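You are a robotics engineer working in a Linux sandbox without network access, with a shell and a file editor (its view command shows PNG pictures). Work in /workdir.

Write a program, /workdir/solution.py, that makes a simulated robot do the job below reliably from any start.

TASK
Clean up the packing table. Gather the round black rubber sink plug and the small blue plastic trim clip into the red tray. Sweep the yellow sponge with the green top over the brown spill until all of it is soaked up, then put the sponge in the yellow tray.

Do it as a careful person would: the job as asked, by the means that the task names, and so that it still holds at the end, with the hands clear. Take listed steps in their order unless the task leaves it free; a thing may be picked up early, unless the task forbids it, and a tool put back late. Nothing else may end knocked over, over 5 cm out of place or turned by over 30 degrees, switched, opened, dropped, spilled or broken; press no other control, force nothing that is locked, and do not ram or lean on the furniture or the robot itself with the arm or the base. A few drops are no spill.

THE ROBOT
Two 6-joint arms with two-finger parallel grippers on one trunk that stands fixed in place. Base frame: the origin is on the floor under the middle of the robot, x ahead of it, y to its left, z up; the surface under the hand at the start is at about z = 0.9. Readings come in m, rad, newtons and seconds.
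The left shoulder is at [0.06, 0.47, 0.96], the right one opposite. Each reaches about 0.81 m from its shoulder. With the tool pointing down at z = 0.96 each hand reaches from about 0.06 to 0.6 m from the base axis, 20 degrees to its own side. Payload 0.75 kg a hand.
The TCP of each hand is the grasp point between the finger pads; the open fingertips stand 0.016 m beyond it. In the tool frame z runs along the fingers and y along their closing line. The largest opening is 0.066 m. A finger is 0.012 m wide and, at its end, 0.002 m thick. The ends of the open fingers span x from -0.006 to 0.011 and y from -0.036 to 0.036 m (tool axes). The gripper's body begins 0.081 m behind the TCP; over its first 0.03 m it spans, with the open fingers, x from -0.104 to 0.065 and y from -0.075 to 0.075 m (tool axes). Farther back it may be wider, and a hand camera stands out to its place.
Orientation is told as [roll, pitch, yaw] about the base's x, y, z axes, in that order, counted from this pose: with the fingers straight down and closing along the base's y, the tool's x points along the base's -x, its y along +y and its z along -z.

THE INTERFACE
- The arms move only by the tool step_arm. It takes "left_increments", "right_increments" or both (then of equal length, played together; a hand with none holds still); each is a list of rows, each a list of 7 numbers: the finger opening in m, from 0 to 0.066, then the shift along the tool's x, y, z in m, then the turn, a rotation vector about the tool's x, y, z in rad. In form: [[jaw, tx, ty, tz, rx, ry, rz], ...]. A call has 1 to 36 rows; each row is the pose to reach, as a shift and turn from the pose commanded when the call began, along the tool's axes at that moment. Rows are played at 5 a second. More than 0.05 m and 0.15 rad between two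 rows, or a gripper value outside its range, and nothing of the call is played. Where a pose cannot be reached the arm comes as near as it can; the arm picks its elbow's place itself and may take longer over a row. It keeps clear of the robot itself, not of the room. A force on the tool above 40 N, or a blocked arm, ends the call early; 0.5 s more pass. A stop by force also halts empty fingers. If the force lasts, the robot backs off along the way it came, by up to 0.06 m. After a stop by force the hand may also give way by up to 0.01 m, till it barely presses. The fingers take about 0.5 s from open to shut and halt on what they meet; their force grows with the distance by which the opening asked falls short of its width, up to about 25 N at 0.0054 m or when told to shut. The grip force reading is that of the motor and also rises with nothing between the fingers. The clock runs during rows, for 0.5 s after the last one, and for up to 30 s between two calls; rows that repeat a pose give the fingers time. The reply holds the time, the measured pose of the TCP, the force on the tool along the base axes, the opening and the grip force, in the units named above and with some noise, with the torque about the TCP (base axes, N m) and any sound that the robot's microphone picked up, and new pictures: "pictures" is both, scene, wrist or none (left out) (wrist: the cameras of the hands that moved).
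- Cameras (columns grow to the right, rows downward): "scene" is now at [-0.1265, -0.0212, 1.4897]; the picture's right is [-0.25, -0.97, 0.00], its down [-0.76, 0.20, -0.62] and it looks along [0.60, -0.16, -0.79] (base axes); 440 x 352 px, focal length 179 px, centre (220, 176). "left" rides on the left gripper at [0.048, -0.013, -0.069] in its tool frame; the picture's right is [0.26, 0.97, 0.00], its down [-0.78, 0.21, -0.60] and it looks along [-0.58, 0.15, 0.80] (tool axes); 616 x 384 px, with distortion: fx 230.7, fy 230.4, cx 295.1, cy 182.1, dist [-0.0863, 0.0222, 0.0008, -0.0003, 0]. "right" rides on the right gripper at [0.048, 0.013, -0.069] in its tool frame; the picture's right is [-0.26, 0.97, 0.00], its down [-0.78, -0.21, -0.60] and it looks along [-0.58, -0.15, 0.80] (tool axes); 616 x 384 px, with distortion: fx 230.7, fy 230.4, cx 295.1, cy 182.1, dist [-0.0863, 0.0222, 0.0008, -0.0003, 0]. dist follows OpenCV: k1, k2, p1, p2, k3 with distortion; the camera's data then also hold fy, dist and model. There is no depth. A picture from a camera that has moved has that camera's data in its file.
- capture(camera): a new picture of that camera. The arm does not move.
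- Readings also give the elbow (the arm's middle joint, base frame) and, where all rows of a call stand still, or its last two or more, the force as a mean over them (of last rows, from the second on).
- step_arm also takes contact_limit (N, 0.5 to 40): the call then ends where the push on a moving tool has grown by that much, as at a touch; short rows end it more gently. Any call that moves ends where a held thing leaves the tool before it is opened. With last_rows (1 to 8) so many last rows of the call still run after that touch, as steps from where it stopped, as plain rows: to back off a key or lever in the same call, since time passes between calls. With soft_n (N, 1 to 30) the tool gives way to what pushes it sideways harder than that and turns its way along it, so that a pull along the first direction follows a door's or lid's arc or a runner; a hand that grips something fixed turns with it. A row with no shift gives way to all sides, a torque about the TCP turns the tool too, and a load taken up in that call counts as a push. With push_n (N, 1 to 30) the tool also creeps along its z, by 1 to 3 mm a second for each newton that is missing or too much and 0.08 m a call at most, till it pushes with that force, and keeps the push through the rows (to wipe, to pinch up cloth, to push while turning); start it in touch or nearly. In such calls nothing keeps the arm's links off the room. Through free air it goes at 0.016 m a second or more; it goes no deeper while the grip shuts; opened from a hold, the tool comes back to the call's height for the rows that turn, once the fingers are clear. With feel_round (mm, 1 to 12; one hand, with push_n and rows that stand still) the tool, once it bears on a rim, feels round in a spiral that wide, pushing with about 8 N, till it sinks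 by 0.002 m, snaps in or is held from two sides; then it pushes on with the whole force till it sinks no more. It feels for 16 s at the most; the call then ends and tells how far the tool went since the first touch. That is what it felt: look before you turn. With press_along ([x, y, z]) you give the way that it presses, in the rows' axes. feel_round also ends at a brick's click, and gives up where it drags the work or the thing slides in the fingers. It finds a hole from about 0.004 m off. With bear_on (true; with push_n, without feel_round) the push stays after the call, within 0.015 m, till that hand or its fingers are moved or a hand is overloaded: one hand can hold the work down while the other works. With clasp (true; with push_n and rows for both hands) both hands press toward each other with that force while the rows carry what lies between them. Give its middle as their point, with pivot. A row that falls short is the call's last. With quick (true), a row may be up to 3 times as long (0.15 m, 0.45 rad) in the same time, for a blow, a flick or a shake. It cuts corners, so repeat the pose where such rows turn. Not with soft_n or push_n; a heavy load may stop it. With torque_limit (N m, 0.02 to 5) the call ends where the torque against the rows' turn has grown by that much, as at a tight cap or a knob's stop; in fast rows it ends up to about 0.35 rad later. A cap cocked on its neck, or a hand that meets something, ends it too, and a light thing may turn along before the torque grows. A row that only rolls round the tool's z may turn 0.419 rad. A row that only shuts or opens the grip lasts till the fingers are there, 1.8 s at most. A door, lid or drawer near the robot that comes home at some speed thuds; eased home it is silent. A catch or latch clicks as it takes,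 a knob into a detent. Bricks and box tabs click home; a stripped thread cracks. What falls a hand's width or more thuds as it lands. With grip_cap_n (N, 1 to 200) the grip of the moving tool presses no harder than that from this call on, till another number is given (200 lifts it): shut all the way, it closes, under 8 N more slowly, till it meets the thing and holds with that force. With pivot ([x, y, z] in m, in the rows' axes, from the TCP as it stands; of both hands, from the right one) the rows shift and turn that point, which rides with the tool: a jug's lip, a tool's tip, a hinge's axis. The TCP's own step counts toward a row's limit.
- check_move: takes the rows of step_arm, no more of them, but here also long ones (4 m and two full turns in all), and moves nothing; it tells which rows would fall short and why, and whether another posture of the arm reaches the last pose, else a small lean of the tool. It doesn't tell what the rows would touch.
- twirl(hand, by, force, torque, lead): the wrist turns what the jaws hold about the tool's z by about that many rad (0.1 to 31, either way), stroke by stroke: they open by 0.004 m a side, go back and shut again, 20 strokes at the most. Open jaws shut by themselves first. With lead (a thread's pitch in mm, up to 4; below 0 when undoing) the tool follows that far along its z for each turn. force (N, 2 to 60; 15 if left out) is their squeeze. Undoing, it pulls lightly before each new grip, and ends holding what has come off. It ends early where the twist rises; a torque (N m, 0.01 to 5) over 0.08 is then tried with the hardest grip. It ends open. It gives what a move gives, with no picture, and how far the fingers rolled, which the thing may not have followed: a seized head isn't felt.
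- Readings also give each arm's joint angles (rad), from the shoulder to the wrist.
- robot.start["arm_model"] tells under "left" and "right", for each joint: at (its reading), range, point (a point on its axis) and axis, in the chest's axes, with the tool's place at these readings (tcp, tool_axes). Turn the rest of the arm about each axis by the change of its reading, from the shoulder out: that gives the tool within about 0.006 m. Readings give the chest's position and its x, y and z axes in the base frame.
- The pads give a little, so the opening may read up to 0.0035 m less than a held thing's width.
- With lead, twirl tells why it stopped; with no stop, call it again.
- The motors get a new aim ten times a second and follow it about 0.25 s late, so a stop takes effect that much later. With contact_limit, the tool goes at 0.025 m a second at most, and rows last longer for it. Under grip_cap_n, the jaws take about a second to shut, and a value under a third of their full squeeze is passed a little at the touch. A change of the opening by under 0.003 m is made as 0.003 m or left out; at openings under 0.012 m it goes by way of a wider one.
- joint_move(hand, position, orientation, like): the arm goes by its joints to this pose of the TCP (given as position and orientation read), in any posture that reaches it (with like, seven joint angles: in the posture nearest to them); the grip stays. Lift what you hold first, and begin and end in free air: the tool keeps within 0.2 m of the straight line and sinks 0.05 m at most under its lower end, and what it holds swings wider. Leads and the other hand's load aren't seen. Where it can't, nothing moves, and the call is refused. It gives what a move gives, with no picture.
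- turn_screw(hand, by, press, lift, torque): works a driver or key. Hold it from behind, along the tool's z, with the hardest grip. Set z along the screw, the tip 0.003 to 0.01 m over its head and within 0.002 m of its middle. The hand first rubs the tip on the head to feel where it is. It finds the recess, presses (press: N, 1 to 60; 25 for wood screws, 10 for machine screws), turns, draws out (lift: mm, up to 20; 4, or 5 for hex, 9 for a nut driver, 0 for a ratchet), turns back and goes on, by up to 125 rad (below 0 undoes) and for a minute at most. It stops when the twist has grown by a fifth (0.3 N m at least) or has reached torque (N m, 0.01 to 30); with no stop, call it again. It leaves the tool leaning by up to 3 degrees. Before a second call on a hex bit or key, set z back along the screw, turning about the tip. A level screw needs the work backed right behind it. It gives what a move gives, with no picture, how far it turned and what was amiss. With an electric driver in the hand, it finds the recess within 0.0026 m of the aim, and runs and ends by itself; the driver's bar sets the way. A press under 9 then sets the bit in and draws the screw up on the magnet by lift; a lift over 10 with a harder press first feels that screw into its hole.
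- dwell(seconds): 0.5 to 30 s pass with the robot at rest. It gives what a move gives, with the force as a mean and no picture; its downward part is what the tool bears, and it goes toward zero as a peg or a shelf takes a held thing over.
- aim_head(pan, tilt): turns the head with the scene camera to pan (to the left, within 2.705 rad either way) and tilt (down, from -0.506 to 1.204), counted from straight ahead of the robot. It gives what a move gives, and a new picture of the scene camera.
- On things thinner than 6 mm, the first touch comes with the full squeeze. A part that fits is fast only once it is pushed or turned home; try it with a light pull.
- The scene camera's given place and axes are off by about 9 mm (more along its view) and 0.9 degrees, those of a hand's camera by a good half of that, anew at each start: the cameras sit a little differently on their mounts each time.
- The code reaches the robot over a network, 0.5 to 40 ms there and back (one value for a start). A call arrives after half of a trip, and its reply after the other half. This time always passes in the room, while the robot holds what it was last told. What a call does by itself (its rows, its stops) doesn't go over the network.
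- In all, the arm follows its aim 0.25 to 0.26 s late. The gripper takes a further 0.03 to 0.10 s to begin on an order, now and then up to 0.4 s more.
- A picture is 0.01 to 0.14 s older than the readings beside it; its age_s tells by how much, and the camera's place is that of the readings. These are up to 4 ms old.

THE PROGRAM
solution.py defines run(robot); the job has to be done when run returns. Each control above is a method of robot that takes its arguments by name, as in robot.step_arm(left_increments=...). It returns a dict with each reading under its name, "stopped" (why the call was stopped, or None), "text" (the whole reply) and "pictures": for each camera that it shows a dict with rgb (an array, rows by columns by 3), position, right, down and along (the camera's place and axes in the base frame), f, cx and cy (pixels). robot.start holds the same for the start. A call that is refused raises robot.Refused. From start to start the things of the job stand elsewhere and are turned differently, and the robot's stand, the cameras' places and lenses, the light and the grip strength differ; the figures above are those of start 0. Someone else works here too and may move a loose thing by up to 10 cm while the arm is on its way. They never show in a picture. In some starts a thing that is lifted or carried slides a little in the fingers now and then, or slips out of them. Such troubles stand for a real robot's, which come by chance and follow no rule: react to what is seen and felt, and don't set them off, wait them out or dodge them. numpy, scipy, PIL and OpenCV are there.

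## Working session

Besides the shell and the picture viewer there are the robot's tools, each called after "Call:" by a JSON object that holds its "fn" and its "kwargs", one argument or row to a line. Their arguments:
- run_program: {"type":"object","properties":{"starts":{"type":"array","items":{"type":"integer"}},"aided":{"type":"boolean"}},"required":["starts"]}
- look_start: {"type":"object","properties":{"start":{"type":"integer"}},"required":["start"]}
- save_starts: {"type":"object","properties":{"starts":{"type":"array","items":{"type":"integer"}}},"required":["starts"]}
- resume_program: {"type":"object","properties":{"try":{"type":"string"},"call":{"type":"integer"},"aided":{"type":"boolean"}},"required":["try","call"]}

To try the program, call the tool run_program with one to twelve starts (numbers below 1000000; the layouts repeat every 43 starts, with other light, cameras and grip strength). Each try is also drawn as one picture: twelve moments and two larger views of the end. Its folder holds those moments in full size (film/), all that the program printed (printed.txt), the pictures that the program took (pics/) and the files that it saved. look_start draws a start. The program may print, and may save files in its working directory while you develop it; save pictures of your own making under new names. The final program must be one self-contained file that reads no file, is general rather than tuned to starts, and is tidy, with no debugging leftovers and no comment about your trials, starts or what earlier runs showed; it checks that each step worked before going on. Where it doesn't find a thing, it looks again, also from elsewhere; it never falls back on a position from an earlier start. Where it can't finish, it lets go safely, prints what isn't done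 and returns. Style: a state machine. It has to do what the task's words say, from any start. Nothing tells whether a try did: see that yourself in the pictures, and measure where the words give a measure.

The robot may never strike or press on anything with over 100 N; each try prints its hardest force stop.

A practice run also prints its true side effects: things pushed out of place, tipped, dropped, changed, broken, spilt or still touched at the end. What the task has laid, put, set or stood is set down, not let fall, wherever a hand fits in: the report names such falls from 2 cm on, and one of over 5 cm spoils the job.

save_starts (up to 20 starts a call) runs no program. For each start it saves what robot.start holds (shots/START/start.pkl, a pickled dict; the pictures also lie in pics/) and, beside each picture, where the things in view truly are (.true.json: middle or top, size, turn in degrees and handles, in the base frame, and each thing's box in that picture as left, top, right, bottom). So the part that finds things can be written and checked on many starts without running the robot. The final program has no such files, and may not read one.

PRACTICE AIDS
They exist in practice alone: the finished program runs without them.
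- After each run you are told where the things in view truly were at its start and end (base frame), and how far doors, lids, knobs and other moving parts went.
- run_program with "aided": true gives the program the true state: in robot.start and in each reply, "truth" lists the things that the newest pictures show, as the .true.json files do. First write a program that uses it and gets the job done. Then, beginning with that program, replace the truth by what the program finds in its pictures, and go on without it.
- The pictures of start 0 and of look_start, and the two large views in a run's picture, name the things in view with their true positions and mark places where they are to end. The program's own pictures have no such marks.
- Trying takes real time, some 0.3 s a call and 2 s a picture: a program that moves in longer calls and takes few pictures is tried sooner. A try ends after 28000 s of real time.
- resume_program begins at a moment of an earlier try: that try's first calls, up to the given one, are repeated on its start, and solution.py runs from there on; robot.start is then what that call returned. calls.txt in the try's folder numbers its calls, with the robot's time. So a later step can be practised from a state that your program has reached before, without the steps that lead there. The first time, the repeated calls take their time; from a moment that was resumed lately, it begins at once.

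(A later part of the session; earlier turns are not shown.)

Call:
{"fn": "run_program", "kwargs": {
  "starts": [0,1,2,4,5,6,7,8,9,10,11,12],
  "aided": true
}}

```text
start 0: the program ran to its end; ended at 33 s after 17 calls; force stops 0; side effects: none; picture: runs/010_start0/film.png
truly, at the start (base frame, m): parts tray middle [0.317, 0.02, 0.92], turned 177.0 degrees; sink plug middle [0.507, 0.098, 0.91], turned 132.0 degrees; sponge middle [0.404, -0.312, 0.916]; parts tray middle [0.637, -0.13, 0.915], turned -99.0 degrees; brake pad box middle [0.38, -0.45, 0.937], turned -86.0 degrees
truly, at the end (base frame, m): trim clip middle [0.487, 0.243, 0.909], turned -3.0 degrees; parts tray middle [0.317, 0.02, 0.92], turned 177.0 degrees; sink plug middle [0.469, 0.028, 0.91], turned 135.0 degrees; sponge middle [0.404, -0.312, 0.916]; parts tray middle [0.637, -0.13, 0.915], turned -99.0 degrees; brake pad box middle [0.38, -0.45, 0.937], turned -86.0 degrees; fuel filter box middle [0.38, -0.63, 0.97], turned -98.0 degrees; top packing table drawer middle [0.424, -0.405, 0.72], slid to 0.0 (shut 0.0, open 0.336); open job card middle [0.71, -0.43, 0.914], turned 90.0 degrees
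truly, parts that move: top packing table drawer slides from 0 (shut) to 336 (open) mm: 0 at the start, 0 to 0 on the way, 0 at the end
  #1 l t=1.9 n=7 p=[0.2226, 0.4697, 1.1198] o=[0.007, -0.004, -0.496] F=[8.1, 3.0, 6.5] w=0.066 ff=0.1 {'pictures': 'wrist'}  
  #2 r t=5.0 n=13 p=[0.2244, -0.4724, 1.1386] o=[0.014, -0.009, 0.494] F=[8.4, 1.8, 8.0] w=0.066 ff=0.1 {'pictures': 'wrist'}  
  #3 aim_head {'pan': 0.0, 'tilt': 0.8}
  #4 l t=8.3 n=8 p=[0.2975, 0.2819, 1.1078] o=[0.018, 0.001, -0.002] F=[-7.3, 7.4, -7.1] w=0.066 ff=0.1 {'pictures': 'wrist'}  
  #5 l t=10.2 n=7 p=[0.2998, 0.122, 1.0944] o=[0.017, -0.005, -0.002] F=[-8.6, 15.8, -10.8] w=0.066 ff=0.0 {'pictures': 'wrist'}  
  #6 l t=12.7 n=10 p=[0.3099, 0.0355, 1.0821] o=[0.016, -0.073, -1.045] F=[-10.8, 21.7, -13.3] w=0.066 ff=0.1 {'pictures': 'wrist'}  
  #7 l t=14.8 n=8 p=[0.486, 0.1139, 1.0318] o=[0.012, -0.162, -0.702] F=[-19.7, 15.9, -7.4] w=0.066 ff=0.0 {'pictures': 'wrist'}  
  #8 l t=15.9 n=3 p=[0.4978, 0.106, 0.9768] o=[0.014, -0.099, -0.698] F=[-19.6, 15.8, -4.5] w=0.066 ff=0.1 {'pictures': 'wrist'}  
  #9 l t=17.1 n=3 p=[0.4899, 0.113, 1.0113] o=[0.012, -0.131, -0.696] F=[6.7, -5.4, -3.7] w=0.066 ff=0.0   
  #10 l t=18.8 n=6 p=[0.4909, 0.2402, 1.0219] o=[0.014, 0.031, -0.488] F=[20.7, -11.9, 4.4] w=0.066 ff=0.0 {'pictures': 'wrist'}  
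  #11 l t=19.9 n=3 p=[0.4885, 0.2432, 0.9695] o=[0.014, 0.036, -0.491] F=[18.2, -10.6, 3.2] w=0.066 ff=0.2 {'pictures': 'wrist'}  
  #12 l t=21.0 n=3 p=[0.4892, 0.2429, 1.0231] o=[0.014, 0.035, -0.487] F=[-5.6, 3.9, -7.8] w=0.066 ff=0.1   
  #13 l t=22.9 n=7 p=[0.3348, 0.2664, 1.0911] o=[0.006, 0.021, -0.99] F=[11.8, -7.7, 4.3] w=0.066 ff=0.0 {'pictures': 'wrist'}  
  #14 r t=25.2 n=9 p=[0.297, -0.2551, 1.111] o=[0.007, 0.005, 0.304] F=[-7.8, -9.6, -8.8] w=0.066 ff=0.0 {'pictures': 'wrist'}  
  #15 r t=27.9 n=11 p=[0.5664, -0.1698, 1.0746] o=[0.013, -0.41, 0.527] F=[-24.4, -13.9, -12.4] w=0.066 ff=0.1 {'pictures': 'wrist'}  
  #16 r t=30.2 n=9 p=[0.3783, -0.0652, 1.0622] o=[0.004, -0.035, 0.908] F=[-11.0, -15.2, -9.5] w=0.066 ff=0.1 {'pictures': 'wrist'}  
  #17 r t=32.7 n=10 p=[0.4047, -0.3098, 1.0546] o=[0.011, 0.018, 0.431] F=[15.8, 7.3, 6.4] w=0.066 ff=0.0 {'pictures': 'wrist'}

start 1: the program ran to its end; ended at 33 s after 17 calls; force stops 0; side effects: none; picture: runs/010_start1/film.png
truly, at the start (base frame, m): trim clip middle [0.464, 0.32, 0.909], turned -179.0 degrees; parts tray middle [0.539, 0.078, 0.92], turned 39.0 degrees; sink plug middle [0.496, 0.253, 0.91], turned -90.0 degrees; sponge middle [0.421, -0.244, 0.916]; parts tray middle [0.622, -0.154, 0.915], turned -99.0 degrees; brake pad box middle [0.43, -0.4, 0.937], turned -86.0 degrees
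truly, at the end (base frame, m): trim clip middle [0.464, 0.32, 0.909], turned -179.0 degrees; parts tray middle [0.539, 0.078, 0.92], turned 39.0 degrees; sink plug middle [0.496, 0.253, 0.91], turned -90.0 degrees; sponge middle [0.421, -0.244, 0.916]; parts tray middle [0.622, -0.154, 0.915], turned -99.0 degrees; brake pad box middle [0.43, -0.4, 0.937], turned -86.0 degrees; fuel filter box middle [0.43, -0.58, 0.97], turned -98.0 degrees; top packing table drawer middle [0.475, -0.355, 0.72], slid to 0.0 (shut 0.0, open 0.336); open job card middle [0.76, -0.38, 0.914], turned 90.0 degrees
truly, parts that move: top packing table drawer slides from 0 (shut) to 336 (open) mm: 0 at the start, 0 to 0 on the way, 0 at the end
  #1 l t=2.9 n=12 p=[0.2196, 0.4696, 1.1202] o=[-0.009, -0.008, -0.496] F=[9.8, -2.2, 6.9] w=0.0659 ff=0.1 {'pictures': 'wrist'}  
  #2 r t=6.4 n=15 p=[0.2207, -0.4743, 1.1399] o=[0.017, -0.01, 0.499] F=[7.7, 1.4, 6.7] w=0.0659 ff=0.0 {'pictures': 'wrist'}  
  #3 aim_head {'pan': 0.0, 'tilt': 0.8}
  #4 l t=9.7 n=8 p=[0.2964, 0.2827, 1.1116] o=[-0.009, 0.002, -0.004] F=[-8.7, 7.9, -8.6] w=0.0659 ff=0.2 {'pictures': 'wrist'}  
  #5 l t=11.6 n=7 p=[0.3, 0.1236, 1.1015] o=[-0.004, -0.002, 0.002] F=[-10.2, 15.7, -10.8] w=0.0659 ff=0.0 {'pictures': 'wrist'}  
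  #6 l t=13.2 n=28 p=[0.315, 0.0083, 1.087] o=[-0.001, -0.134, -0.189] F=[-4.2, 13.3, -5.0] w=0.0659 ff=0.0 {'pictures': 'wrist'}  ['row 5 (row 5: the arm is stretched; short by 0.032 m and 0.052 rad)']
  #7 l t=16.2 n=12 p=[0.4894, 0.252, 1.0422] o=[-0.004, -0.003, -0.465] F=[-19.6, 8.9, -7.8] w=0.0659 ff=0.1 {'pictures': 'wrist'}  
  #8 l t=17.3 n=3 p=[0.4925, 0.2518, 0.9865] o=[-0.004, -0.003, -0.466] F=[7.0, -4.3, 5.7] w=0.0659 ff=0.0 {'pictures': 'wrist'}  
  #9 l t=18.4 n=3 p=[0.4909, 0.2532, 1.0385] o=[-0.004, -0.005, -0.465] F=[-19.8, 9.5, -9.3] w=0.0659 ff=0.3   
  #10 l t=19.7 n=4 p=[0.4608, 0.3168, 1.027] o=[-0.006, 0.026, -0.36] F=[18.6, -8.3, 5.2] w=0.0659 ff=0.1 {'pictures': 'wrist'}  
  #11 l t=20.8 n=3 p=[0.4591, 0.3183, 0.9801] o=[-0.005, 0.012, -0.359] F=[12.5, -6.1, 3.8] w=0.0659 ff=0.1 {'pictures': 'wrist'}  
  #12 l t=21.9 n=3 p=[0.4597, 0.3201, 1.024] o=[-0.005, 0.031, -0.359] F=[-1.4, -0.8, -8.0] w=0.0659 ff=0.0   
  #13 l t=23.9 n=7 p=[0.3288, 0.2695, 1.094] o=[-0.007, 0.005, -0.991] F=[13.1, -8.3, 5.4] w=0.0659 ff=0.0 {'pictures': 'wrist'}  
  #14 r t=26.2 n=9 p=[0.2971, -0.2558, 1.1128] o=[0.009, 0.002, 0.3] F=[-9.2, -8.3, -7.4] w=0.0659 ff=0.1 {'pictures': 'wrist'}  
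  #15 r t=28.9 n=11 p=[0.5628, -0.1871, 1.081] o=[0.012, -0.358, 0.506] F=[-23.5, -13.5, -12.7] w=0.0659 ff=0.1 {'pictures': 'wrist'}  
  #16 r t=31.2 n=9 p=[0.3772, -0.069, 1.0632] o=[0.005, -0.035, 0.908] F=[-16.3, -21.1, -13.0] w=0.0659 ff=0.2 {'pictures': 'wrist'}  
  #17 r t=33.3 n=8 p=[0.4238, -0.2431, 1.0527] o=[0.008, 0.021, 0.562] F=[16.5, 12.3, 6.7] w=0.0659 ff=0.0 {'pictures': 'wrist'}

start 2: the program ran to its end; ended at 33 s after 17 calls; force stops 0; side effects: none; picture: runs/010_start2/film.png
truly, at the start (base frame, m): trim clip middle [0.452, 0.233, 0.909], turned -128.0 degrees; parts tray middle [0.437, 0.016, 0.92], turned 168.0 degrees; sink plug middle [0.47, 0.154, 0.91], turned 16.0 degrees; sponge middle [0.356, -0.293, 0.916]; parts tray middle [0.604, -0.159, 0.915], turned -42.0 degrees; brake pad box middle [0.38, -0.45, 0.937], turned -86.0 degrees
truly, at the end (base frame, m): trim clip middle [0.452, 0.233, 0.909], turned -128.0 degrees; parts tray middle [0.437, 0.016, 0.92], turned 168.0 degrees; sink plug middle [0.47, 0.154, 0.91], turned 16.0 degrees; sponge middle [0.356, -0.293, 0.916]; parts tray middle [0.604, -0.159, 0.915], turned -42.0 degrees; brake pad box middle [0.38, -0.45, 0.937], turned -86.0 degrees; fuel filter box middle [0.38, -0.63, 0.97], turned -98.0 degrees; top packing table drawer middle [0.424, -0.405, 0.72], slid to 0.0 (shut 0.0, open 0.336); open job card middle [0.71, -0.43, 0.914], turned 90.0 degrees
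truly, parts that move: top packing table drawer slides from 0 (shut) to 336 (open) mm: 0 at the start, 0 to 0 on the way, 0 at the end
  #1 l t=3.3 n=14 p=[0.2207, 0.4717, 1.1196] o=[-0.012, -0.009, -0.494] F=[6.8, -0.9, 3.6] w=0.066 ff=0.1 {'pictures': 'wrist'}  
  #2 r t=6.1 n=11 p=[0.2222, -0.4703, 1.1395] o=[0.01, -0.007, 0.496] F=[10.3, 1.8, 8.5] w=0.066 ff=0.1 {'pictures': 'wrist'}  
  #3 aim_head {'pan': 0.0, 'tilt': 0.8}
  #4 l t=9.3 n=8 p=[0.2974, 0.2844, 1.1104] o=[-0.007, 0.002, -0.002] F=[-8.3, 7.7, -7.1] w=0.066 ff=0.1 {'pictures': 'wrist'}  
  #5 l t=11.3 n=7 p=[0.2993, 0.1231, 1.1025] o=[-0.007, -0.005, -0.003] F=[-9.1, 16.2, -12.9] w=0.066 ff=0.1 {'pictures': 'wrist'}  
  #6 l t=13.8 n=10 p=[0.4074, 0.0513, 1.0872] o=[-0.002, -0.237, -0.873] F=[-19.5, 22.3, -15.6] w=0.066 ff=0.0 {'pictures': 'wrist'}  
  #7 l t=15.5 n=6 p=[0.4685, 0.1543, 1.0434] o=[-0.007, -0.004, -0.655] F=[-23.9, 16.7, -12.2] w=0.066 ff=0.1 {'pictures': 'wrist'}  
  #8 l t=16.7 n=3 p=[0.4701, 0.1536, 0.9703] o=[-0.007, 0.03, -0.653] F=[24.1, -17.6, 4.7] w=0.066 ff=0.0 {'pictures': 'wrist'}  
  #9 l t=17.9 n=3 p=[0.4688, 0.1545, 1.0408] o=[-0.007, -0.003, -0.655] F=[-21.3, 14.4, -11.2] w=0.066 ff=0.0   
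  #10 l t=19.2 n=4 p=[0.4547, 0.2321, 1.0279] o=[-0.009, 0.029, -0.541] F=[19.7, -13.2, 7.0] w=0.066 ff=0.1 {'pictures': 'wrist'}  
  #11 l t=20.3 n=3 p=[0.4534, 0.2332, 0.9805] o=[-0.009, 0.017, -0.539] F=[14.0, -7.6, 4.1] w=0.066 ff=0.0 {'pictures': 'wrist'}  
  #12 l t=21.5 n=3 p=[0.453, 0.2329, 1.0275] o=[-0.009, 0.03, -0.541] F=[-3.7, 2.6, -8.6] w=0.066 ff=0.1   
  #13 l t=23.2 n=6 p=[0.3332, 0.2691, 1.0963] o=[-0.008, 0.002, -0.993] F=[13.3, -8.5, 6.0] w=0.066 ff=0.0 {'pictures': 'wrist'}  
  #14 r t=25.5 n=9 p=[0.2973, -0.2537, 1.1112] o=[0.007, -0.004, 0.3] F=[-9.4, -10.0, -8.1] w=0.066 ff=0.0 {'pictures': 'wrist'}  
  #15 r t=28.0 n=10 p=[0.5487, -0.1889, 1.0817] o=[0.002, -0.33, 0.517] F=[-26.2, -14.3, -15.3] w=0.066 ff=0.1 {'pictures': 'wrist'}  
  #16 r t=30.4 n=9 p=[0.3786, -0.0647, 1.0625] o=[0.0, -0.037, 0.904] F=[-11.6, -15.8, -9.4] w=0.066 ff=0.0 {'pictures': 'wrist'}  
  #17 r t=32.7 n=9 p=[0.3579, -0.2903, 1.0538] o=[0.005, 0.021, 0.541] F=[14.2, 10.4, 6.0] w=0.066 ff=0.1 {'pictures': 'wrist'}

start 4: the program ran to its end; ended at 36 s after 17 calls; force stops 0; side effects: none; picture: runs/010_start4/film.png
truly, at the start (base frame, m): trim clip middle [0.366, 0.077, 0.909], turned -149.0 degrees; parts tray middle [0.538, -0.014, 0.92], turned 8.0 degrees; sink plug middle [0.579, 0.187, 0.91], turned 46.0 degrees; sponge middle [0.353, -0.273, 0.916]; parts tray middle [0.619, -0.206, 0.915], turned -33.0 degrees; brake pad box middle [0.43, -0.45, 0.937], turned -86.0 degrees
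truly, at the end (base frame, m): trim clip middle [0.366, 0.077, 0.909], turned -149.0 degrees; parts tray middle [0.538, -0.014, 0.92], turned 8.0 degrees; sink plug middle [0.579, 0.187, 0.91], turned 46.0 degrees; sponge middle [0.353, -0.273, 0.916]; parts tray middle [0.619, -0.206, 0.915], turned -33.0 degrees; brake pad box middle [0.43, -0.45, 0.937], turned -86.0 degrees; fuel filter box middle [0.43, -0.63, 0.97], turned -98.0 degrees; top packing table drawer middle [0.474, -0.405, 0.72], slid to 0.0 (shut 0.0, open 0.336)
truly, parts that move: top packing table drawer slides from 0 (shut) to 336 (open) mm: 0 at the start, 0 to 0 on the way, 0 at the end
  #1 l t=3.6 n=15 p=[0.2229, 0.4737, 1.1176] o=[-0.016, -0.01, -0.496] F=[10.4, -0.5, 6.9] w=0.0659 ff=0.1 {'pictures': 'wrist'}  
  #2 r t=6.5 n=11 p=[0.2221, -0.4719, 1.1404] o=[0.007, -0.007, 0.501] F=[9.5, 1.3, 8.0] w=0.0659 ff=0.2 {'pictures': 'wrist'}  
  #3 aim_head {'pan': 0.0, 'tilt': 0.8}
  #4 l t=9.9 n=8 p=[0.2978, 0.2863, 1.1099] o=[-0.011, 0.005, -0.002] F=[-7.2, 8.6, -6.7] w=0.0659 ff=0.1 {'pictures': 'wrist'}  
  #5 l t=11.9 n=7 p=[0.2973, 0.1244, 1.1036] o=[-0.012, 0.0, -0.002] F=[-8.5, 14.3, -10.9] w=0.0659 ff=0.0 {'pictures': 'wrist'}  
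  #6 l t=14.6 n=11 p=[0.4773, 0.0463, 1.075] o=[-0.003, -0.449, -0.791] F=[-18.9, 17.1, -8.2] w=0.0659 ff=0.2 {'pictures': 'wrist'}  
  #7 l t=16.6 n=7 p=[0.552, 0.2011, 1.0392] o=[-0.011, -0.21, -0.498] F=[-24.6, 11.9, -10.5] w=0.0659 ff=0.2 {'pictures': 'wrist'}  
  #8 l t=17.8 n=3 p=[0.5666, 0.1931, 0.987] o=[-0.012, -0.152, -0.497] F=[-25.0, 12.9, -7.9] w=0.0659 ff=0.1 {'pictures': 'wrist'}  
  #9 l t=19.1 n=3 p=[0.557, 0.1989, 1.0192] o=[-0.012, -0.178, -0.496] F=[29.3, -16.5, 7.9] w=0.0659 ff=0.1   
  #10 l t=21.4 n=9 p=[0.3672, 0.0783, 1.0302] o=[-0.004, 0.019, -0.908] F=[-3.4, 6.8, -8.9] w=0.0659 ff=0.1 {'pictures': 'wrist'}  
  #11 l t=22.6 n=3 p=[0.3658, 0.0778, 0.9708] o=[-0.003, 0.032, -0.908] F=[16.0, -19.2, 2.8] w=0.0659 ff=0.0 {'pictures': 'wrist'}  
  #12 l t=23.8 n=3 p=[0.3658, 0.0777, 1.0345] o=[-0.004, 0.012, -0.909] F=[-7.5, 9.4, -8.3] w=0.0659 ff=0.0   
  #13 l t=25.9 n=8 p=[0.3311, 0.2682, 1.0953] o=[-0.01, 0.005, -0.996] F=[11.2, -9.4, 4.9] w=0.0659 ff=0.0 {'pictures': 'wrist'}  
  #14 r t=28.3 n=9 p=[0.2974, -0.2525, 1.1116] o=[0.003, 0.002, 0.3] F=[-9.3, -9.7, -8.7] w=0.0659 ff=0.1 {'pictures': 'wrist'}  
  #15 r t=31.0 n=11 p=[0.5663, -0.2301, 1.0822] o=[0.005, -0.302, 0.442] F=[-27.4, -11.0, -13.7] w=0.0659 ff=0.0 {'pictures': 'wrist'}  
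  #16 r t=33.6 n=10 p=[0.3768, -0.0655, 1.0625] o=[-0.002, -0.032, 0.907] F=[-16.5, -22.9, -13.9] w=0.0659 ff=0.0 {'pictures': 'wrist'}  
  #17 r t=36.0 n=9 p=[0.3551, -0.2712, 1.053] o=[0.005, 0.021, 0.593] F=[14.3, 9.9, 4.8] w=0.0659 ff=0.0 {'pictures': 'wrist'}

start 5: the program ran to its end; ended at 33 s after 17 calls; force stops 0; side effects: none; picture: runs/010_start5/film.png
truly, at the start (base frame, m): trim clip middle [0.381, 0.169, 0.909], turned -91.0 degrees; parts tray middle [0.427, 0.074, 0.92], turned -103.0 degrees; sink plug middle [0.463, 0.301, 0.91], turned -143.0 degrees; sponge middle [0.302, -0.181, 0.916]; parts tray middle [0.505, -0.204, 0.915], turned -43.0 degrees; brake pad box middle [0.38, -0.4, 0.937], turned -86.0 degrees
truly, at the end (base frame, m): trim clip middle [0.381, 0.169, 0.909], turned -91.0 degrees; parts tray middle [0.427, 0.074, 0.92], turned -103.0 degrees; sink plug middle [0.463, 0.301, 0.91], turned -143.0 degrees; sponge middle [0.302, -0.181, 0.916]; parts tray middle [0.505, -0.204, 0.915], turned -43.0 degrees; brake pad box middle [0.38, -0.4, 0.937], turned -86.0 degrees; top packing table drawer middle [0.425, -0.355, 0.72], slid to 0.0 (shut 0.0, open 0.336); fuel filter box middle [0.38, -0.58, 0.97], turned -98.0 degrees
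truly, parts that move: top packing table drawer slides from 0 (shut) to 336 (open) mm: 0 at the start, 0 to 0 on the way, 0 at the end
  #1 l t=3.1 n=13 p=[0.2209, 0.4718, 1.1201] o=[-0.012, -0.012, -0.501] F=[8.3, -1.7, 7.2] w=0.066 ff=0.0 {'pictures': 'wrist'}  
  #2 r t=6.7 n=15 p=[0.222, -0.4716, 1.139] o=[0.017, -0.007, 0.496] F=[8.1, 1.1, 7.7] w=0.066 ff=0.1 {'pictures': 'wrist'}  
  #3 aim_head {'pan': 0.0, 'tilt': 0.8}
  #4 l t=9.9 n=8 p=[0.2968, 0.2829, 1.1097] o=[-0.009, 0.002, -0.003] F=[-9.5, 9.1, -8.5] w=0.066 ff=0.0 {'pictures': 'wrist'}  
  #5 l t=11.8 n=7 p=[0.3007, 0.1215, 1.1031] o=[-0.007, -0.002, 0.002] F=[-12.3, 18.2, -13.8] w=0.066 ff=0.1 {'pictures': 'wrist'}  
  #6 l t=13.4 n=28 p=[0.305, 0.0057, 1.0917] o=[-0.005, -0.138, -0.194] F=[-7.5, 17.0, -7.8] w=0.066 ff=0.1 {'pictures': 'wrist'}  ['row 5 (row 5: the arm is stretched; short by 0.029 m and 0.052 rad)']
  #7 l t=16.6 n=13 p=[0.4624, 0.2982, 1.0357] o=[-0.007, 0.007, -0.402] F=[-7.0, 2.4, -4.0] w=0.066 ff=0.0 {'pictures': 'wrist'}  
  #8 l t=17.7 n=3 p=[0.4621, 0.2985, 0.9878] o=[-0.007, -0.005, -0.4] F=[3.5, -2.1, 7.3] w=0.066 ff=0.1 {'pictures': 'wrist'}  
  #9 l t=18.8 n=3 p=[0.4614, 0.3002, 1.0298] o=[-0.007, 0.019, -0.4] F=[-11.1, 3.8, -9.2] w=0.066 ff=0.0   
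  #10 l t=20.8 n=7 p=[0.3809, 0.1709, 1.0376] o=[-0.003, 0.001, -0.754] F=[-11.3, 12.2, -9.8] w=0.066 ff=0.0 {'pictures': 'wrist'}  
  #11 l t=21.9 n=3 p=[0.3822, 0.1692, 0.9897] o=[-0.003, -0.012, -0.752] F=[3.9, -2.3, 7.1] w=0.066 ff=0.1 {'pictures': 'wrist'}  
  #12 l t=23.0 n=3 p=[0.3803, 0.1698, 1.032] o=[-0.004, 0.012, -0.754] F=[-7.8, 8.7, -10.3] w=0.066 ff=0.0   
  #13 l t=24.7 n=6 p=[0.3333, 0.2667, 1.0946] o=[-0.007, 0.007, -1.005] F=[12.7, -9.9, 6.4] w=0.066 ff=0.0 {'pictures': 'wrist'}  
  #14 r t=27.1 n=9 p=[0.2974, -0.2542, 1.1119] o=[0.009, 0.0, 0.304] F=[-8.0, -9.3, -7.7] w=0.066 ff=0.0 {'pictures': 'wrist'}  
  #15 r t=29.2 n=8 p=[0.4879, -0.213, 1.09] o=[0.011, -0.093, 0.53] F=[-22.5, -11.4, -13.6] w=0.066 ff=0.0 {'pictures': 'wrist'}  
  #16 r t=31.3 n=8 p=[0.3765, -0.0668, 1.0625] o=[0.005, -0.037, 0.904] F=[-17.6, -22.6, -13.7] w=0.066 ff=0.1 {'pictures': 'wrist'}  
  #17 r t=33.0 n=6 p=[0.3036, -0.1796, 1.0556] o=[0.002, 0.016, 0.878] F=[9.9, 14.0, 6.0] w=0.066 ff=0.0 {'pictures': 'wrist'}

start 6: the program ran to its end; ended at 33 s after 17 calls; force stops 0; side effects: none; picture: runs/010_start6/film.png
truly, at the start (base frame, m): trim clip middle [0.384, 0.262, 0.909], turned 12.0 degrees; parts tray middle [0.349, 0.16, 0.92], turned 175.0 degrees; sink plug middle [0.578, 0.256, 0.91], turned -68.0 degrees; sponge middle [0.388, -0.161, 0.916]; parts tray middle [0.596, -0.08, 0.915], turned -93.0 degrees; brake pad box middle [0.38, -0.35, 0.937], turned -86.0 degrees
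truly, at the end (base frame, m): trim clip middle [0.384, 0.262, 0.909], turned 12.0 degrees; parts tray middle [0.349, 0.16, 0.92], turned 175.0 degrees; sink plug middle [0.578, 0.256, 0.91], turned -68.0 degrees; sponge middle [0.388, -0.161, 0.916]; parts tray middle [0.596, -0.08, 0.915], turned -93.0 degrees; brake pad box middle [0.38, -0.35, 0.937], turned -86.0 degrees; top packing table drawer middle [0.425, -0.305, 0.72], slid to 0.0 (shut 0.0, open 0.336); fuel filter box middle [0.38, -0.53, 0.97], turned -98.0 degrees; open job card middle [0.71, -0.33, 0.914], turned 90.0 degrees
truly, parts that move: top packing table drawer slides from 0 (shut) to 336 (open) mm: 0 at the start, 0 to 0 on the way, 0 at the end
  #1 l t=2.9 n=12 p=[0.2235, 0.4712, 1.1184] o=[-0.01, -0.007, -0.498] F=[9.7, -0.5, 6.5] w=0.0659 ff=0.1 {'pictures': 'wrist'}  
  #2 r t=6.3 n=14 p=[0.2208, -0.4718, 1.1387] o=[0.016, -0.011, 0.496] F=[10.4, 1.4, 7.6] w=0.0659 ff=0.0 {'pictures': 'wrist'}  
  #3 aim_head {'pan': 0.0, 'tilt': 0.8}
  #4 l t=9.5 n=8 p=[0.2982, 0.284, 1.1116] o=[-0.005, 0.004, -0.004] F=[-9.5, 8.0, -6.8] w=0.0659 ff=0.1 {'pictures': 'wrist'}  
  #5 l t=11.4 n=7 p=[0.2999, 0.1208, 1.1018] o=[-0.007, -0.002, -0.004] F=[-10.2, 16.4, -11.2] w=0.0659 ff=0.1 {'pictures': 'wrist'}  
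  #6 l t=13.0 n=26 p=[0.3049, 0.0011, 1.0896] o=[-0.003, -0.15, -0.216] F=[-3.9, 8.5, -1.3] w=0.0659 ff=0.0 {'pictures': 'wrist'}  ['row 5 (row 5: the arm is stretched; short by 0.026 m and 0.052 rad)']
  #7 l t=16.4 n=14 p=[0.562, 0.2617, 1.0356] o=[-0.007, -0.126, -0.393] F=[-26.8, 11.6, -11.4] w=0.0659 ff=0.0 {'pictures': 'wrist'}  
  #8 l t=17.5 n=3 p=[0.5719, 0.2576, 0.9852] o=[-0.007, -0.063, -0.393] F=[-7.4, 3.0, 1.3] w=0.0659 ff=0.1 {'pictures': 'wrist'}  
  #9 l t=18.7 n=3 p=[0.5644, 0.2617, 1.0143] o=[-0.005, -0.076, -0.391] F=[2.6, -1.5, -7.3] w=0.0659 ff=0.0   
  #10 l t=20.6 n=7 p=[0.3876, 0.2634, 1.0294] o=[-0.005, 0.023, -0.571] F=[16.2, -9.2, 4.9] w=0.0659 ff=0.0 {'pictures': 'wrist'}  
  #11 l t=21.8 n=3 p=[0.3856, 0.263, 0.9856] o=[-0.005, -0.005, -0.571] F=[4.6, -2.8, 5.3] w=0.0659 ff=0.0 {'pictures': 'wrist'}  
  #12 l t=22.9 n=3 p=[0.3852, 0.2617, 1.0254] o=[-0.005, 0.026, -0.571] F=[1.6, 0.5, -8.8] w=0.0659 ff=0.1   
  #13 l t=24.4 n=5 p=[0.333, 0.27, 1.0865] o=[-0.009, 0.017, -0.995] F=[1.2, -0.1, -8.5] w=0.0659 ff=0.1 {'pictures': 'wrist'}  
  #14 r t=26.8 n=9 p=[0.2962, -0.2549, 1.1111] o=[0.009, -0.004, 0.3] F=[-8.5, -9.4, -9.5] w=0.0659 ff=0.0 {'pictures': 'wrist'}  
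  #15 r t=29.3 n=10 p=[0.5308, -0.1284, 1.0754] o=[0.009, -0.415, 0.625] F=[-23.5, -16.3, -12.2] w=0.0659 ff=0.1 {'pictures': 'wrist'}  
  #16 r t=31.3 n=7 p=[0.3775, -0.0637, 1.0642] o=[0.003, -0.037, 0.904] F=[-20.2, -24.9, -13.9] w=0.0659 ff=0.0 {'pictures': 'wrist'}  
  #17 r t=32.8 n=5 p=[0.3895, -0.1575, 1.0476] o=[0.006, 0.026, 0.758] F=[17.7, 19.0, 7.2] w=0.0659 ff=0.1 {'pictures': 'wrist'}

start 7: the program ran to its end; ended at 33 s after 17 calls; force stops 0; side effects: none; picture: runs/010_start7/film.png
truly, at the start (base frame, m): trim clip middle [0.378, 0.203, 0.909], turned 28.0 degrees; parts tray middle [0.472, 0.055, 0.92], turned 0.0 degrees; sink plug middle [0.526, 0.167, 0.91], turned -20.0 degrees; sponge middle [0.349, -0.264, 0.916]; parts tray middle [0.597, -0.155, 0.915], turned 10.0 degrees; brake pad box middle [0.38, -0.45, 0.937], turned -86.0 degrees
truly, at the end (base frame, m): trim clip middle [0.378, 0.203, 0.909], turned 28.0 degrees; parts tray middle [0.472, 0.055, 0.92], turned 0.0 degrees; sink plug middle [0.526, 0.167, 0.91], turned -20.0 degrees; sponge middle [0.349, -0.264, 0.916]; parts tray middle [0.597, -0.155, 0.915], turned 10.0 degrees; brake pad box middle [0.38, -0.45, 0.937], turned -86.0 degrees; top packing table drawer middle [0.424, -0.405, 0.72], slid to 0.0 (shut 0.0, open 0.336); fuel filter box middle [0.38, -0.63, 0.97], turned -98.0 degrees; open job card middle [0.71, -0.43, 0.914], turned 90.0 degrees
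truly, parts that move: top packing table drawer slides from 0 (shut) to 336 (open) mm: 0 at the start, 0 to 0 on the way, 0 at the end
  #1 l t=3.1 n=13 p=[0.2203, 0.4701, 1.1189] o=[-0.012, -0.009, -0.498] F=[8.7, -1.4, 5.8] w=0.066 ff=0.0 {'pictures': 'wrist'}  
  #2 r t=6.3 n=13 p=[0.2223, -0.472, 1.139] o=[0.012, -0.007, 0.498] F=[7.7, 0.8, 7.0] w=0.066 ff=0.1 {'pictures': 'wrist'}  
  #3 aim_head {'pan': 0.0, 'tilt': 0.8}
  #4 l t=9.6 n=8 p=[0.2977, 0.2837, 1.1099] o=[-0.009, 0.005, -0.002] F=[-8.4, 6.6, -6.9] w=0.066 ff=0.0 {'pictures': 'wrist'}  
  #5 l t=11.6 n=7 p=[0.2991, 0.123, 1.1012] o=[-0.009, 0.002, -0.002] F=[-9.3, 15.2, -10.6] w=0.066 ff=0.0 {'pictures': 'wrist'}  
  #6 l t=13.9 n=9 p=[0.4377, 0.0887, 1.0869] o=[-0.003, -0.238, -0.789] F=[-18.0, 16.8, -11.1] w=0.066 ff=0.1 {'pictures': 'wrist'}  
  #7 l t=15.6 n=6 p=[0.5096, 0.176, 1.0422] o=[-0.009, -0.124, -0.579] F=[-17.3, 10.7, -6.7] w=0.066 ff=0.0 {'pictures': 'wrist'}  
  #8 l t=16.8 n=3 p=[0.5228, 0.1678, 0.9871] o=[-0.011, -0.035, -0.577] F=[-2.1, 0.1, 2.5] w=0.066 ff=0.0 {'pictures': 'wrist'}  
  #9 l t=17.9 n=3 p=[0.5145, 0.1729, 1.0232] o=[-0.012, -0.087, -0.578] F=[24.1, -16.2, 7.5] w=0.066 ff=0.0   
  #10 l t=19.6 n=6 p=[0.3813, 0.2041, 1.0329] o=[-0.007, 0.021, -0.695] F=[15.8, -11.9, 4.7] w=0.066 ff=0.1 {'pictures': 'wrist'}  
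  #11 l t=20.8 n=3 p=[0.3797, 0.204, 0.9864] o=[-0.007, 0.002, -0.696] F=[7.9, -5.2, 4.1] w=0.066 ff=0.1 {'pictures': 'wrist'}  
  #12 l t=21.9 n=3 p=[0.38, 0.2039, 1.0303] o=[-0.007, 0.025, -0.698] F=[-0.5, 0.4, -7.5] w=0.066 ff=0.0   
  #13 l t=23.4 n=5 p=[0.3337, 0.2673, 1.0949] o=[-0.01, 0.007, -1.0] F=[12.1, -8.8, 5.4] w=0.066 ff=0.1 {'pictures': 'wrist'}  
  #14 r t=25.7 n=9 p=[0.296, -0.2536, 1.1094] o=[0.009, 0.0, 0.302] F=[-8.4, -9.8, -8.6] w=0.066 ff=0.1 {'pictures': 'wrist'}  
  #15 r t=28.3 n=10 p=[0.542, -0.1885, 1.0802] o=[0.007, -0.328, 0.527] F=[-24.4, -13.1, -14.4] w=0.066 ff=0.1 {'pictures': 'wrist'}  
  #16 r t=30.4 n=8 p=[0.3785, -0.0644, 1.0623] o=[0.002, -0.033, 0.908] F=[-18.2, -23.7, -14.6] w=0.066 ff=0.1 {'pictures': 'wrist'}  
  #17 r t=32.5 n=8 p=[0.3507, -0.2621, 1.0554] o=[0.007, 0.016, 0.62] F=[12.6, 10.3, 5.9] w=0.066 ff=0.0 {'pictures': 'wrist'}

start 8: the program ran to its end; ended at 34 s after 17 calls; force stops 0; side effects: none; picture: runs/010_start8/film.png
truly, at the start (base frame, m): trim clip middle [0.497, 0.209, 0.909], turned 7.0 degrees; parts tray middle [0.476, 0.081, 0.92], turned -38.0 degrees; sink plug middle [0.665, 0.185, 0.91], turned 162.0 degrees; sponge middle [0.413, -0.248, 0.916]; parts tray middle [0.596, -0.099, 0.915], turned -81.0 degrees; brake pad box middle [0.43, -0.4, 0.937], turned -86.0 degrees
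truly, at the end (base frame, m): trim clip middle [0.497, 0.209, 0.909], turned 7.0 degrees; parts tray middle [0.476, 0.081, 0.92], turned -38.0 degrees; sink plug middle [0.665, 0.185, 0.91], turned 162.0 degrees; sponge middle [0.413, -0.248, 0.916]; parts tray middle [0.596, -0.099, 0.915], turned -81.0 degrees; brake pad box middle [0.43, -0.4, 0.937], turned -86.0 degrees; fuel filter box middle [0.43, -0.58, 0.97], turned -98.0 degrees; top packing table drawer middle [0.474, -0.355, 0.72], slid to 0.0 (shut 0.0, open 0.336); open job card middle [0.76, -0.38, 0.914], turned 90.0 degrees
truly, parts that move: top packing table drawer slides from 0 (shut) to 336 (open) mm: 0 at the start, 0 to 0 on the way, 0 at the end
  #1 l t=3.0 n=12 p=[0.2207, 0.469, 1.1204] o=[-0.008, -0.007, -0.499] F=[8.2, -1.1, 8.7] w=0.066 ff=0.0 {'pictures': 'wrist'}  
  #2 r t=6.1 n=13 p=[0.2222, -0.4718, 1.1369] o=[0.019, -0.005, 0.496] F=[8.1, 1.5, 7.7] w=0.066 ff=0.0 {'pictures': 'wrist'}  
  #3 aim_head {'pan': 0.0, 'tilt': 0.8}
  #4 l t=9.4 n=8 p=[0.2976, 0.2849, 1.1107] o=[-0.003, 0.002, 0.0] F=[-9.2, 7.9, -8.6] w=0.066 ff=0.1 {'pictures': 'wrist'}  
  #5 l t=11.4 n=7 p=[0.2995, 0.1237, 1.0994] o=[-0.005, 0.0, -0.002] F=[-9.7, 15.9, -12.3] w=0.066 ff=0.0 {'pictures': 'wrist'}  
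  #6 l t=13.1 n=28 p=[0.3117, 0.0051, 1.0821] o=[0.004, -0.129, -0.185] F=[4.4, -8.3, 5.1] w=0.066 ff=0.1 {'pictures': 'wrist'}  ['row 5 (row 5: the arm is stretched; short by 0.031 m and 0.052 rad)']
  #7 l t=16.4 n=14 p=[0.6132, 0.2088, 1.0325] o=[-0.012, -0.419, -0.445] F=[-28.5, 13.3, -11.3] w=0.066 ff=0.0 {'pictures': 'wrist'}  
  #8 l t=17.5 n=3 p=[0.6335, 0.1998, 0.9806] o=[-0.014, -0.412, -0.443] F=[-21.9, 9.5, -4.0] w=0.066 ff=0.3 {'pictures': 'wrist'}  
  #9 l t=18.7 n=3 p=[0.6166, 0.2072, 1.0125] o=[-0.014, -0.397, -0.445] F=[30.2, -15.2, 7.0] w=0.066 ff=0.0   
  #10 l t=20.2 n=5 p=[0.5016, 0.2064, 1.028] o=[-0.012, 0.019, -0.545] F=[21.4, -11.7, 4.5] w=0.066 ff=0.0 {'pictures': 'wrist'}  
  #11 l t=21.3 n=3 p=[0.5003, 0.2061, 0.9745] o=[-0.01, 0.028, -0.543] F=[25.3, -14.3, 4.3] w=0.066 ff=0.1 {'pictures': 'wrist'}  
  #12 l t=22.5 n=3 p=[0.4978, 0.207, 1.0406] o=[-0.01, 0.004, -0.545] F=[-17.4, 10.9, -11.4] w=0.066 ff=0.1   
  #13 l t=24.6 n=8 p=[0.335, 0.2714, 1.1005] o=[-0.008, 0.0, -1.0] F=[13.7, -8.0, 4.9] w=0.066 ff=0.1 {'pictures': 'wrist'}  
  #14 r t=26.9 n=9 p=[0.2964, -0.2533, 1.1113] o=[0.009, 0.004, 0.302] F=[-6.6, -8.3, -7.9] w=0.066 ff=0.1 {'pictures': 'wrist'}  
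  #15 r t=29.5 n=10 p=[0.5332, -0.1409, 1.077] o=[0.009, -0.384, 0.602] F=[-19.7, -12.4, -8.9] w=0.066 ff=0.1 {'pictures': 'wrist'}  
  #16 r t=31.4 n=7 p=[0.3773, -0.064, 1.0635] o=[0.002, -0.035, 0.904] F=[-15.7, -20.1, -12.3] w=0.066 ff=0.1 {'pictures': 'wrist'}  
  #17 r t=33.6 n=8 p=[0.4146, -0.2447, 1.0493] o=[0.01, 0.026, 0.562] F=[16.0, 11.5, 5.5] w=0.066 ff=0.1 {'pictures': 'wrist'}

start 9: the program ran to its end; ended at 36 s after 17 calls; force stops 0; side effects: none; picture: runs/010_start9/film.png
truly, at the start (base frame, m): trim clip middle [0.403, 0.127, 0.909], turned -127.0 degrees; parts tray middle [0.508, 0.049, 0.92], turned -53.0 degrees; sink plug middle [0.615, 0.261, 0.91], turned -48.0 degrees; sponge middle [0.496, -0.244, 0.916]; parts tray middle [0.637, -0.189, 0.915], turned 48.0 degrees; brake pad box middle [0.48, -0.45, 0.937], turned -86.0 degrees
truly, at the end (base frame, m): trim clip middle [0.403, 0.127, 0.909], turned -127.0 degrees; parts tray middle [0.508, 0.049, 0.92], turned -53.0 degrees; sink plug middle [0.615, 0.261, 0.91], turned -48.0 degrees; sponge middle [0.496, -0.244, 0.916]; parts tray middle [0.637, -0.189, 0.915], turned 48.0 degrees; brake pad box middle [0.48, -0.45, 0.937], turned -86.0 degrees; top packing table drawer middle [0.524, -0.405, 0.72], slid to 0.0 (shut 0.0, open 0.336); open job card middle [0.81, -0.43, 0.914], turned 90.0 degrees; fuel filter box middle [0.48, -0.63, 0.97], turned -98.0 degrees
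truly, parts that move: top packing table drawer slides from 0 (shut) to 336 (open) mm: 0 at the start, 0 to 0 on the way, 0 at the end
  #1 l t=3.1 n=13 p=[0.2224, 0.4719, 1.1185] o=[-0.018, -0.004, -0.497] F=[10.6, -2.0, 6.6] w=0.0661 ff=0.0 {'pictures': 'wrist'}  
  #2 r t=6.5 n=14 p=[0.2215, -0.4711, 1.1385] o=[0.016, -0.005, 0.497] F=[6.9, 0.3, 3.1] w=0.0661 ff=0.1 {'pictures': 'wrist'}  
  #3 aim_head {'pan': 0.0, 'tilt': 0.8}
  #4 l t=9.8 n=8 p=[0.2967, 0.2846, 1.1108] o=[-0.011, 0.003, -0.001] F=[-8.2, 7.8, -8.1] w=0.0661 ff=0.3 {'pictures': 'wrist'}  
  #5 l t=11.7 n=7 p=[0.2995, 0.1228, 1.1025] o=[-0.01, 0.0, -0.003] F=[-9.9, 15.6, -11.8] w=0.0661 ff=0.1 {'pictures': 'wrist'}  
  #6 l t=14.3 n=10 p=[0.4646, 0.0881, 1.0836] o=[-0.004, -0.295, -0.75] F=[-19.4, 17.3, -11.4] w=0.0661 ff=0.1 {'pictures': 'wrist'}  
  #7 l t=16.6 n=9 p=[0.5867, 0.2696, 1.0374] o=[-0.012, -0.206, -0.365] F=[-26.0, 9.1, -10.7] w=0.0661 ff=0.0 {'pictures': 'wrist'}  
  #8 l t=18.0 n=3 p=[0.6027, 0.2644, 0.9836] o=[-0.012, -0.147, -0.363] F=[-29.3, 10.1, -9.1] w=0.0661 ff=0.0 {'pictures': 'wrist'}  
  #9 l t=19.1 n=3 p=[0.5904, 0.2697, 1.0158] o=[-0.012, -0.175, -0.361] F=[32.0, -13.7, 8.7] w=0.0661 ff=0.0   
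  #10 l t=21.4 n=9 p=[0.4065, 0.1256, 1.0265] o=[-0.007, 0.023, -0.786] F=[14.4, -13.8, 1.8] w=0.0661 ff=0.1 {'pictures': 'wrist'}  
  #11 l t=22.6 n=3 p=[0.4045, 0.1273, 0.9734] o=[-0.007, 0.026, -0.784] F=[16.8, -16.5, 3.9] w=0.0661 ff=0.1 {'pictures': 'wrist'}  
  #12 l t=23.8 n=3 p=[0.4036, 0.1276, 1.0245] o=[-0.007, 0.03, -0.785] F=[-0.6, 1.6, -7.8] w=0.0661 ff=0.0   
  #13 l t=25.7 n=7 p=[0.3326, 0.2653, 1.0949] o=[-0.011, 0.005, -1.003] F=[13.2, -9.5, 6.0] w=0.0661 ff=0.0 {'pictures': 'wrist'}  
  #14 r t=28.1 n=9 p=[0.2965, -0.2539, 1.1123] o=[0.011, 0.002, 0.302] F=[-6.7, -6.9, -6.1] w=0.0661 ff=0.0 {'pictures': 'wrist'}  
  #15 r t=30.9 n=11 p=[0.5736, -0.2196, 1.0796] o=[0.012, -0.358, 0.445] F=[-20.5, -8.7, -9.4] w=0.0661 ff=0.0 {'pictures': 'wrist'}  
  #16 r t=33.5 n=10 p=[0.3778, -0.0657, 1.0628] o=[0.003, -0.04, 0.904] F=[-15.3, -21.0, -12.0] w=0.0661 ff=0.0 {'pictures': 'wrist'}  
  #17 r t=36.0 n=9 p=[0.4965, -0.2435, 1.0517] o=[0.01, 0.017, 0.478] F=[0.1, 1.0, -1.2] w=0.0661 ff=0.0 {'pictures': 'wrist'}

start 10: the program ran to its end; ended at 33 s after 17 calls; force stops 0; side effects: none; picture: runs/010_start10/film.png
truly, at the start (base frame, m): trim clip middle [0.369, 0.324, 0.909], turned -165.0 degrees; parts tray middle [0.449, 0.218, 0.92], turned 36.0 degrees; sink plug middle [0.631, 0.24, 0.91], turned -68.0 degrees; sponge middle [0.409, -0.198, 0.916]; parts tray middle [0.568, -0.135, 0.915], turned -38.0 degrees; brake pad box middle [0.43, -0.35, 0.937], turned -86.0 degrees
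truly, at the end (base frame, m): trim clip middle [0.369, 0.324, 0.909], turned -165.0 degrees; parts tray middle [0.449, 0.218, 0.92], turned 36.0 degrees; sink plug middle [0.631, 0.24, 0.91], turned -68.0 degrees; sponge middle [0.409, -0.198, 0.916]; parts tray middle [0.568, -0.135, 0.915], turned -38.0 degrees; brake pad box middle [0.43, -0.35, 0.937], turned -86.0 degrees; fuel filter box middle [0.43, -0.53, 0.97], turned -98.0 degrees; top packing table drawer middle [0.474, -0.305, 0.72], slid to 0.0 (shut 0.0, open 0.336); open job card middle [0.76, -0.33, 0.914], turned 90.0 degrees
truly, parts that move: top packing table drawer slides from 0 (shut) to 336 (open) mm: 0 at the start, 0 to 0 on the way, 0 at the end; scanner clear key slides from 0 (shut) to 4 (open) mm: -0 at the start, -0 to -0 on the way, -0 at the end
  #1 l t=2.7 n=11 p=[0.2235, 0.4714, 1.1178] o=[-0.01, -0.004, -0.497] F=[9.5, -0.7, 8.3] w=0.066 ff=0.1 {'pictures': 'wrist'}  
  #2 r t=6.1 n=14 p=[0.2208, -0.4732, 1.1381] o=[0.016, -0.007, 0.494] F=[9.6, -0.8, 8.9] w=0.066 ff=0.1 {'pictures': 'wrist'}  
  #3 aim_head {'pan': 0.0, 'tilt': 0.8}
  #4 l t=9.2 n=8 p=[0.2996, 0.284, 1.1087] o=[-0.005, 0.004, -0.002] F=[-9.3, 8.2, -9.7] w=0.066 ff=0.0 {'pictures': 'wrist'}  
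  #5 l t=11.2 n=7 p=[0.2995, 0.1204, 1.1041] o=[-0.007, -0.002, -0.003] F=[-10.8, 17.8, -12.6] w=0.066 ff=0.0 {'pictures': 'wrist'}  
  #6 l t=12.6 n=26 p=[0.3123, 0.0065, 1.0888] o=[-0.001, -0.143, -0.196] F=[-6.8, 12.9, -5.9] w=0.066 ff=0.0 {'pictures': 'wrist'}  ['row 4 (row 4: the arm is stretched; short by 0.003 m and 0.0 rad)']
  #7 l t=15.9 n=14 p=[0.5968, 0.2552, 1.0326] o=[-0.005, -0.267, -0.386] F=[-29.9, 10.7, -12.7] w=0.066 ff=0.0 {'pictures': 'wrist'}  
  #8 l t=17.1 n=3 p=[0.6126, 0.249, 0.9823] o=[-0.007, -0.233, -0.384] F=[-26.4, 9.5, -5.6] w=0.066 ff=0.0 {'pictures': 'wrist'}  
  #9 l t=18.2 n=3 p=[0.6013, 0.2544, 1.0083] o=[-0.007, -0.225, -0.384] F=[13.1, -5.6, -3.2] w=0.066 ff=0.0   
  #10 l t=20.5 n=9 p=[0.374, 0.3224, 1.0298] o=[-0.005, 0.012, -0.443] F=[15.7, -6.4, 3.2] w=0.066 ff=0.0 {'pictures': 'wrist'}  
  #11 l t=21.6 n=3 p=[0.3709, 0.3237, 0.9856] o=[-0.005, -0.014, -0.443] F=[1.1, -1.0, 7.2] w=0.066 ff=0.1 {'pictures': 'wrist'}  
  #12 l t=22.8 n=3 p=[0.3689, 0.3254, 1.0233] o=[-0.005, 0.028, -0.443] F=[0.1, 0.1, -9.9] w=0.066 ff=0.1   
  #13 l t=24.5 n=6 p=[0.3319, 0.272, 1.087] o=[-0.016, 0.024, -0.998] F=[0.0, 1.2, -9.7] w=0.066 ff=0.0 {'pictures': 'wrist'}  
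  #14 r t=26.8 n=9 p=[0.2951, -0.2555, 1.111] o=[0.011, 0.002, 0.3] F=[-9.6, -9.5, -9.6] w=0.066 ff=0.0 {'pictures': 'wrist'}  
  #15 r t=29.1 n=9 p=[0.5201, -0.1685, 1.083] o=[0.012, -0.3, 0.578] F=[-2.2, -0.6, 1.7] w=0.066 ff=0.0 {'pictures': 'wrist'}  
  #16 r t=31.1 n=7 p=[0.3788, -0.0641, 1.0637] o=[0.005, -0.035, 0.904] F=[-20.6, -26.1, -15.6] w=0.066 ff=0.0 {'pictures': 'wrist'}  
  #17 r t=32.8 n=6 p=[0.4115, -0.1957, 1.0492] o=[0.007, 0.026, 0.665] F=[19.3, 15.9, 8.4] w=0.066 ff=0.0 {'pictures': 'wrist'}

start 11: the program ran to its end; ended at 33 s after 17 calls; force stops 0; side effects: none; picture: runs/010_start11/film.png
truly, at the start (base frame, m): trim clip middle [0.481, 0.203, 0.909], turned 24.0 degrees; parts tray middle [0.45, 0.096, 0.92], turned 90.0 degrees; sink plug middle [0.66, 0.209, 0.91], turned -61.0 degrees; sponge middle [0.403, -0.212, 0.916]; parts tray middle [0.553, -0.172, 0.915], turned -75.0 degrees; brake pad box middle [0.43, -0.4, 0.937], turned -86.0 degrees
truly, at the end (base frame, m): trim clip middle [0.481, 0.203, 0.909], turned 24.0 degrees; parts tray middle [0.45, 0.096, 0.92], turned 90.0 degrees; sink plug middle [0.66, 0.209, 0.91], turned -61.0 degrees; sponge middle [0.403, -0.212, 0.916]; parts tray middle [0.553, -0.172, 0.915], turned -75.0 degrees; brake pad box middle [0.43, -0.4, 0.937], turned -86.0 degrees; top packing table drawer middle [0.474, -0.355, 0.72], slid to 0.0 (shut 0.0, open 0.336); fuel filter box middle [0.43, -0.58, 0.97], turned -98.0 degrees; open job card middle [0.76, -0.38, 0.914], turned 90.0 degrees
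truly, parts that move: top packing table drawer slides from 0 (shut) to 336 (open) mm: 0 at the start, 0 to 0 on the way, 0 at the end
  #1 l t=3.1 n=13 p=[0.2245, 0.4698, 1.1186] o=[-0.018, -0.003, -0.499] F=[10.4, -1.6, 6.7] w=0.066 ff=0.2 {'pictures': 'wrist'}  
  #2 r t=6.5 n=14 p=[0.2207, -0.4729, 1.1383] o=[0.012, -0.007, 0.494] F=[9.2, 1.6, 6.0] w=0.066 ff=0.0 {'pictures': 'wrist'}  
  #3 aim_head {'pan': 0.0, 'tilt': 0.8}
  #4 l t=9.8 n=8 p=[0.2959, 0.2855, 1.1104] o=[-0.011, 0.005, -0.003] F=[-7.4, 8.5, -6.5] w=0.066 ff=0.0 {'pictures': 'wrist'}  
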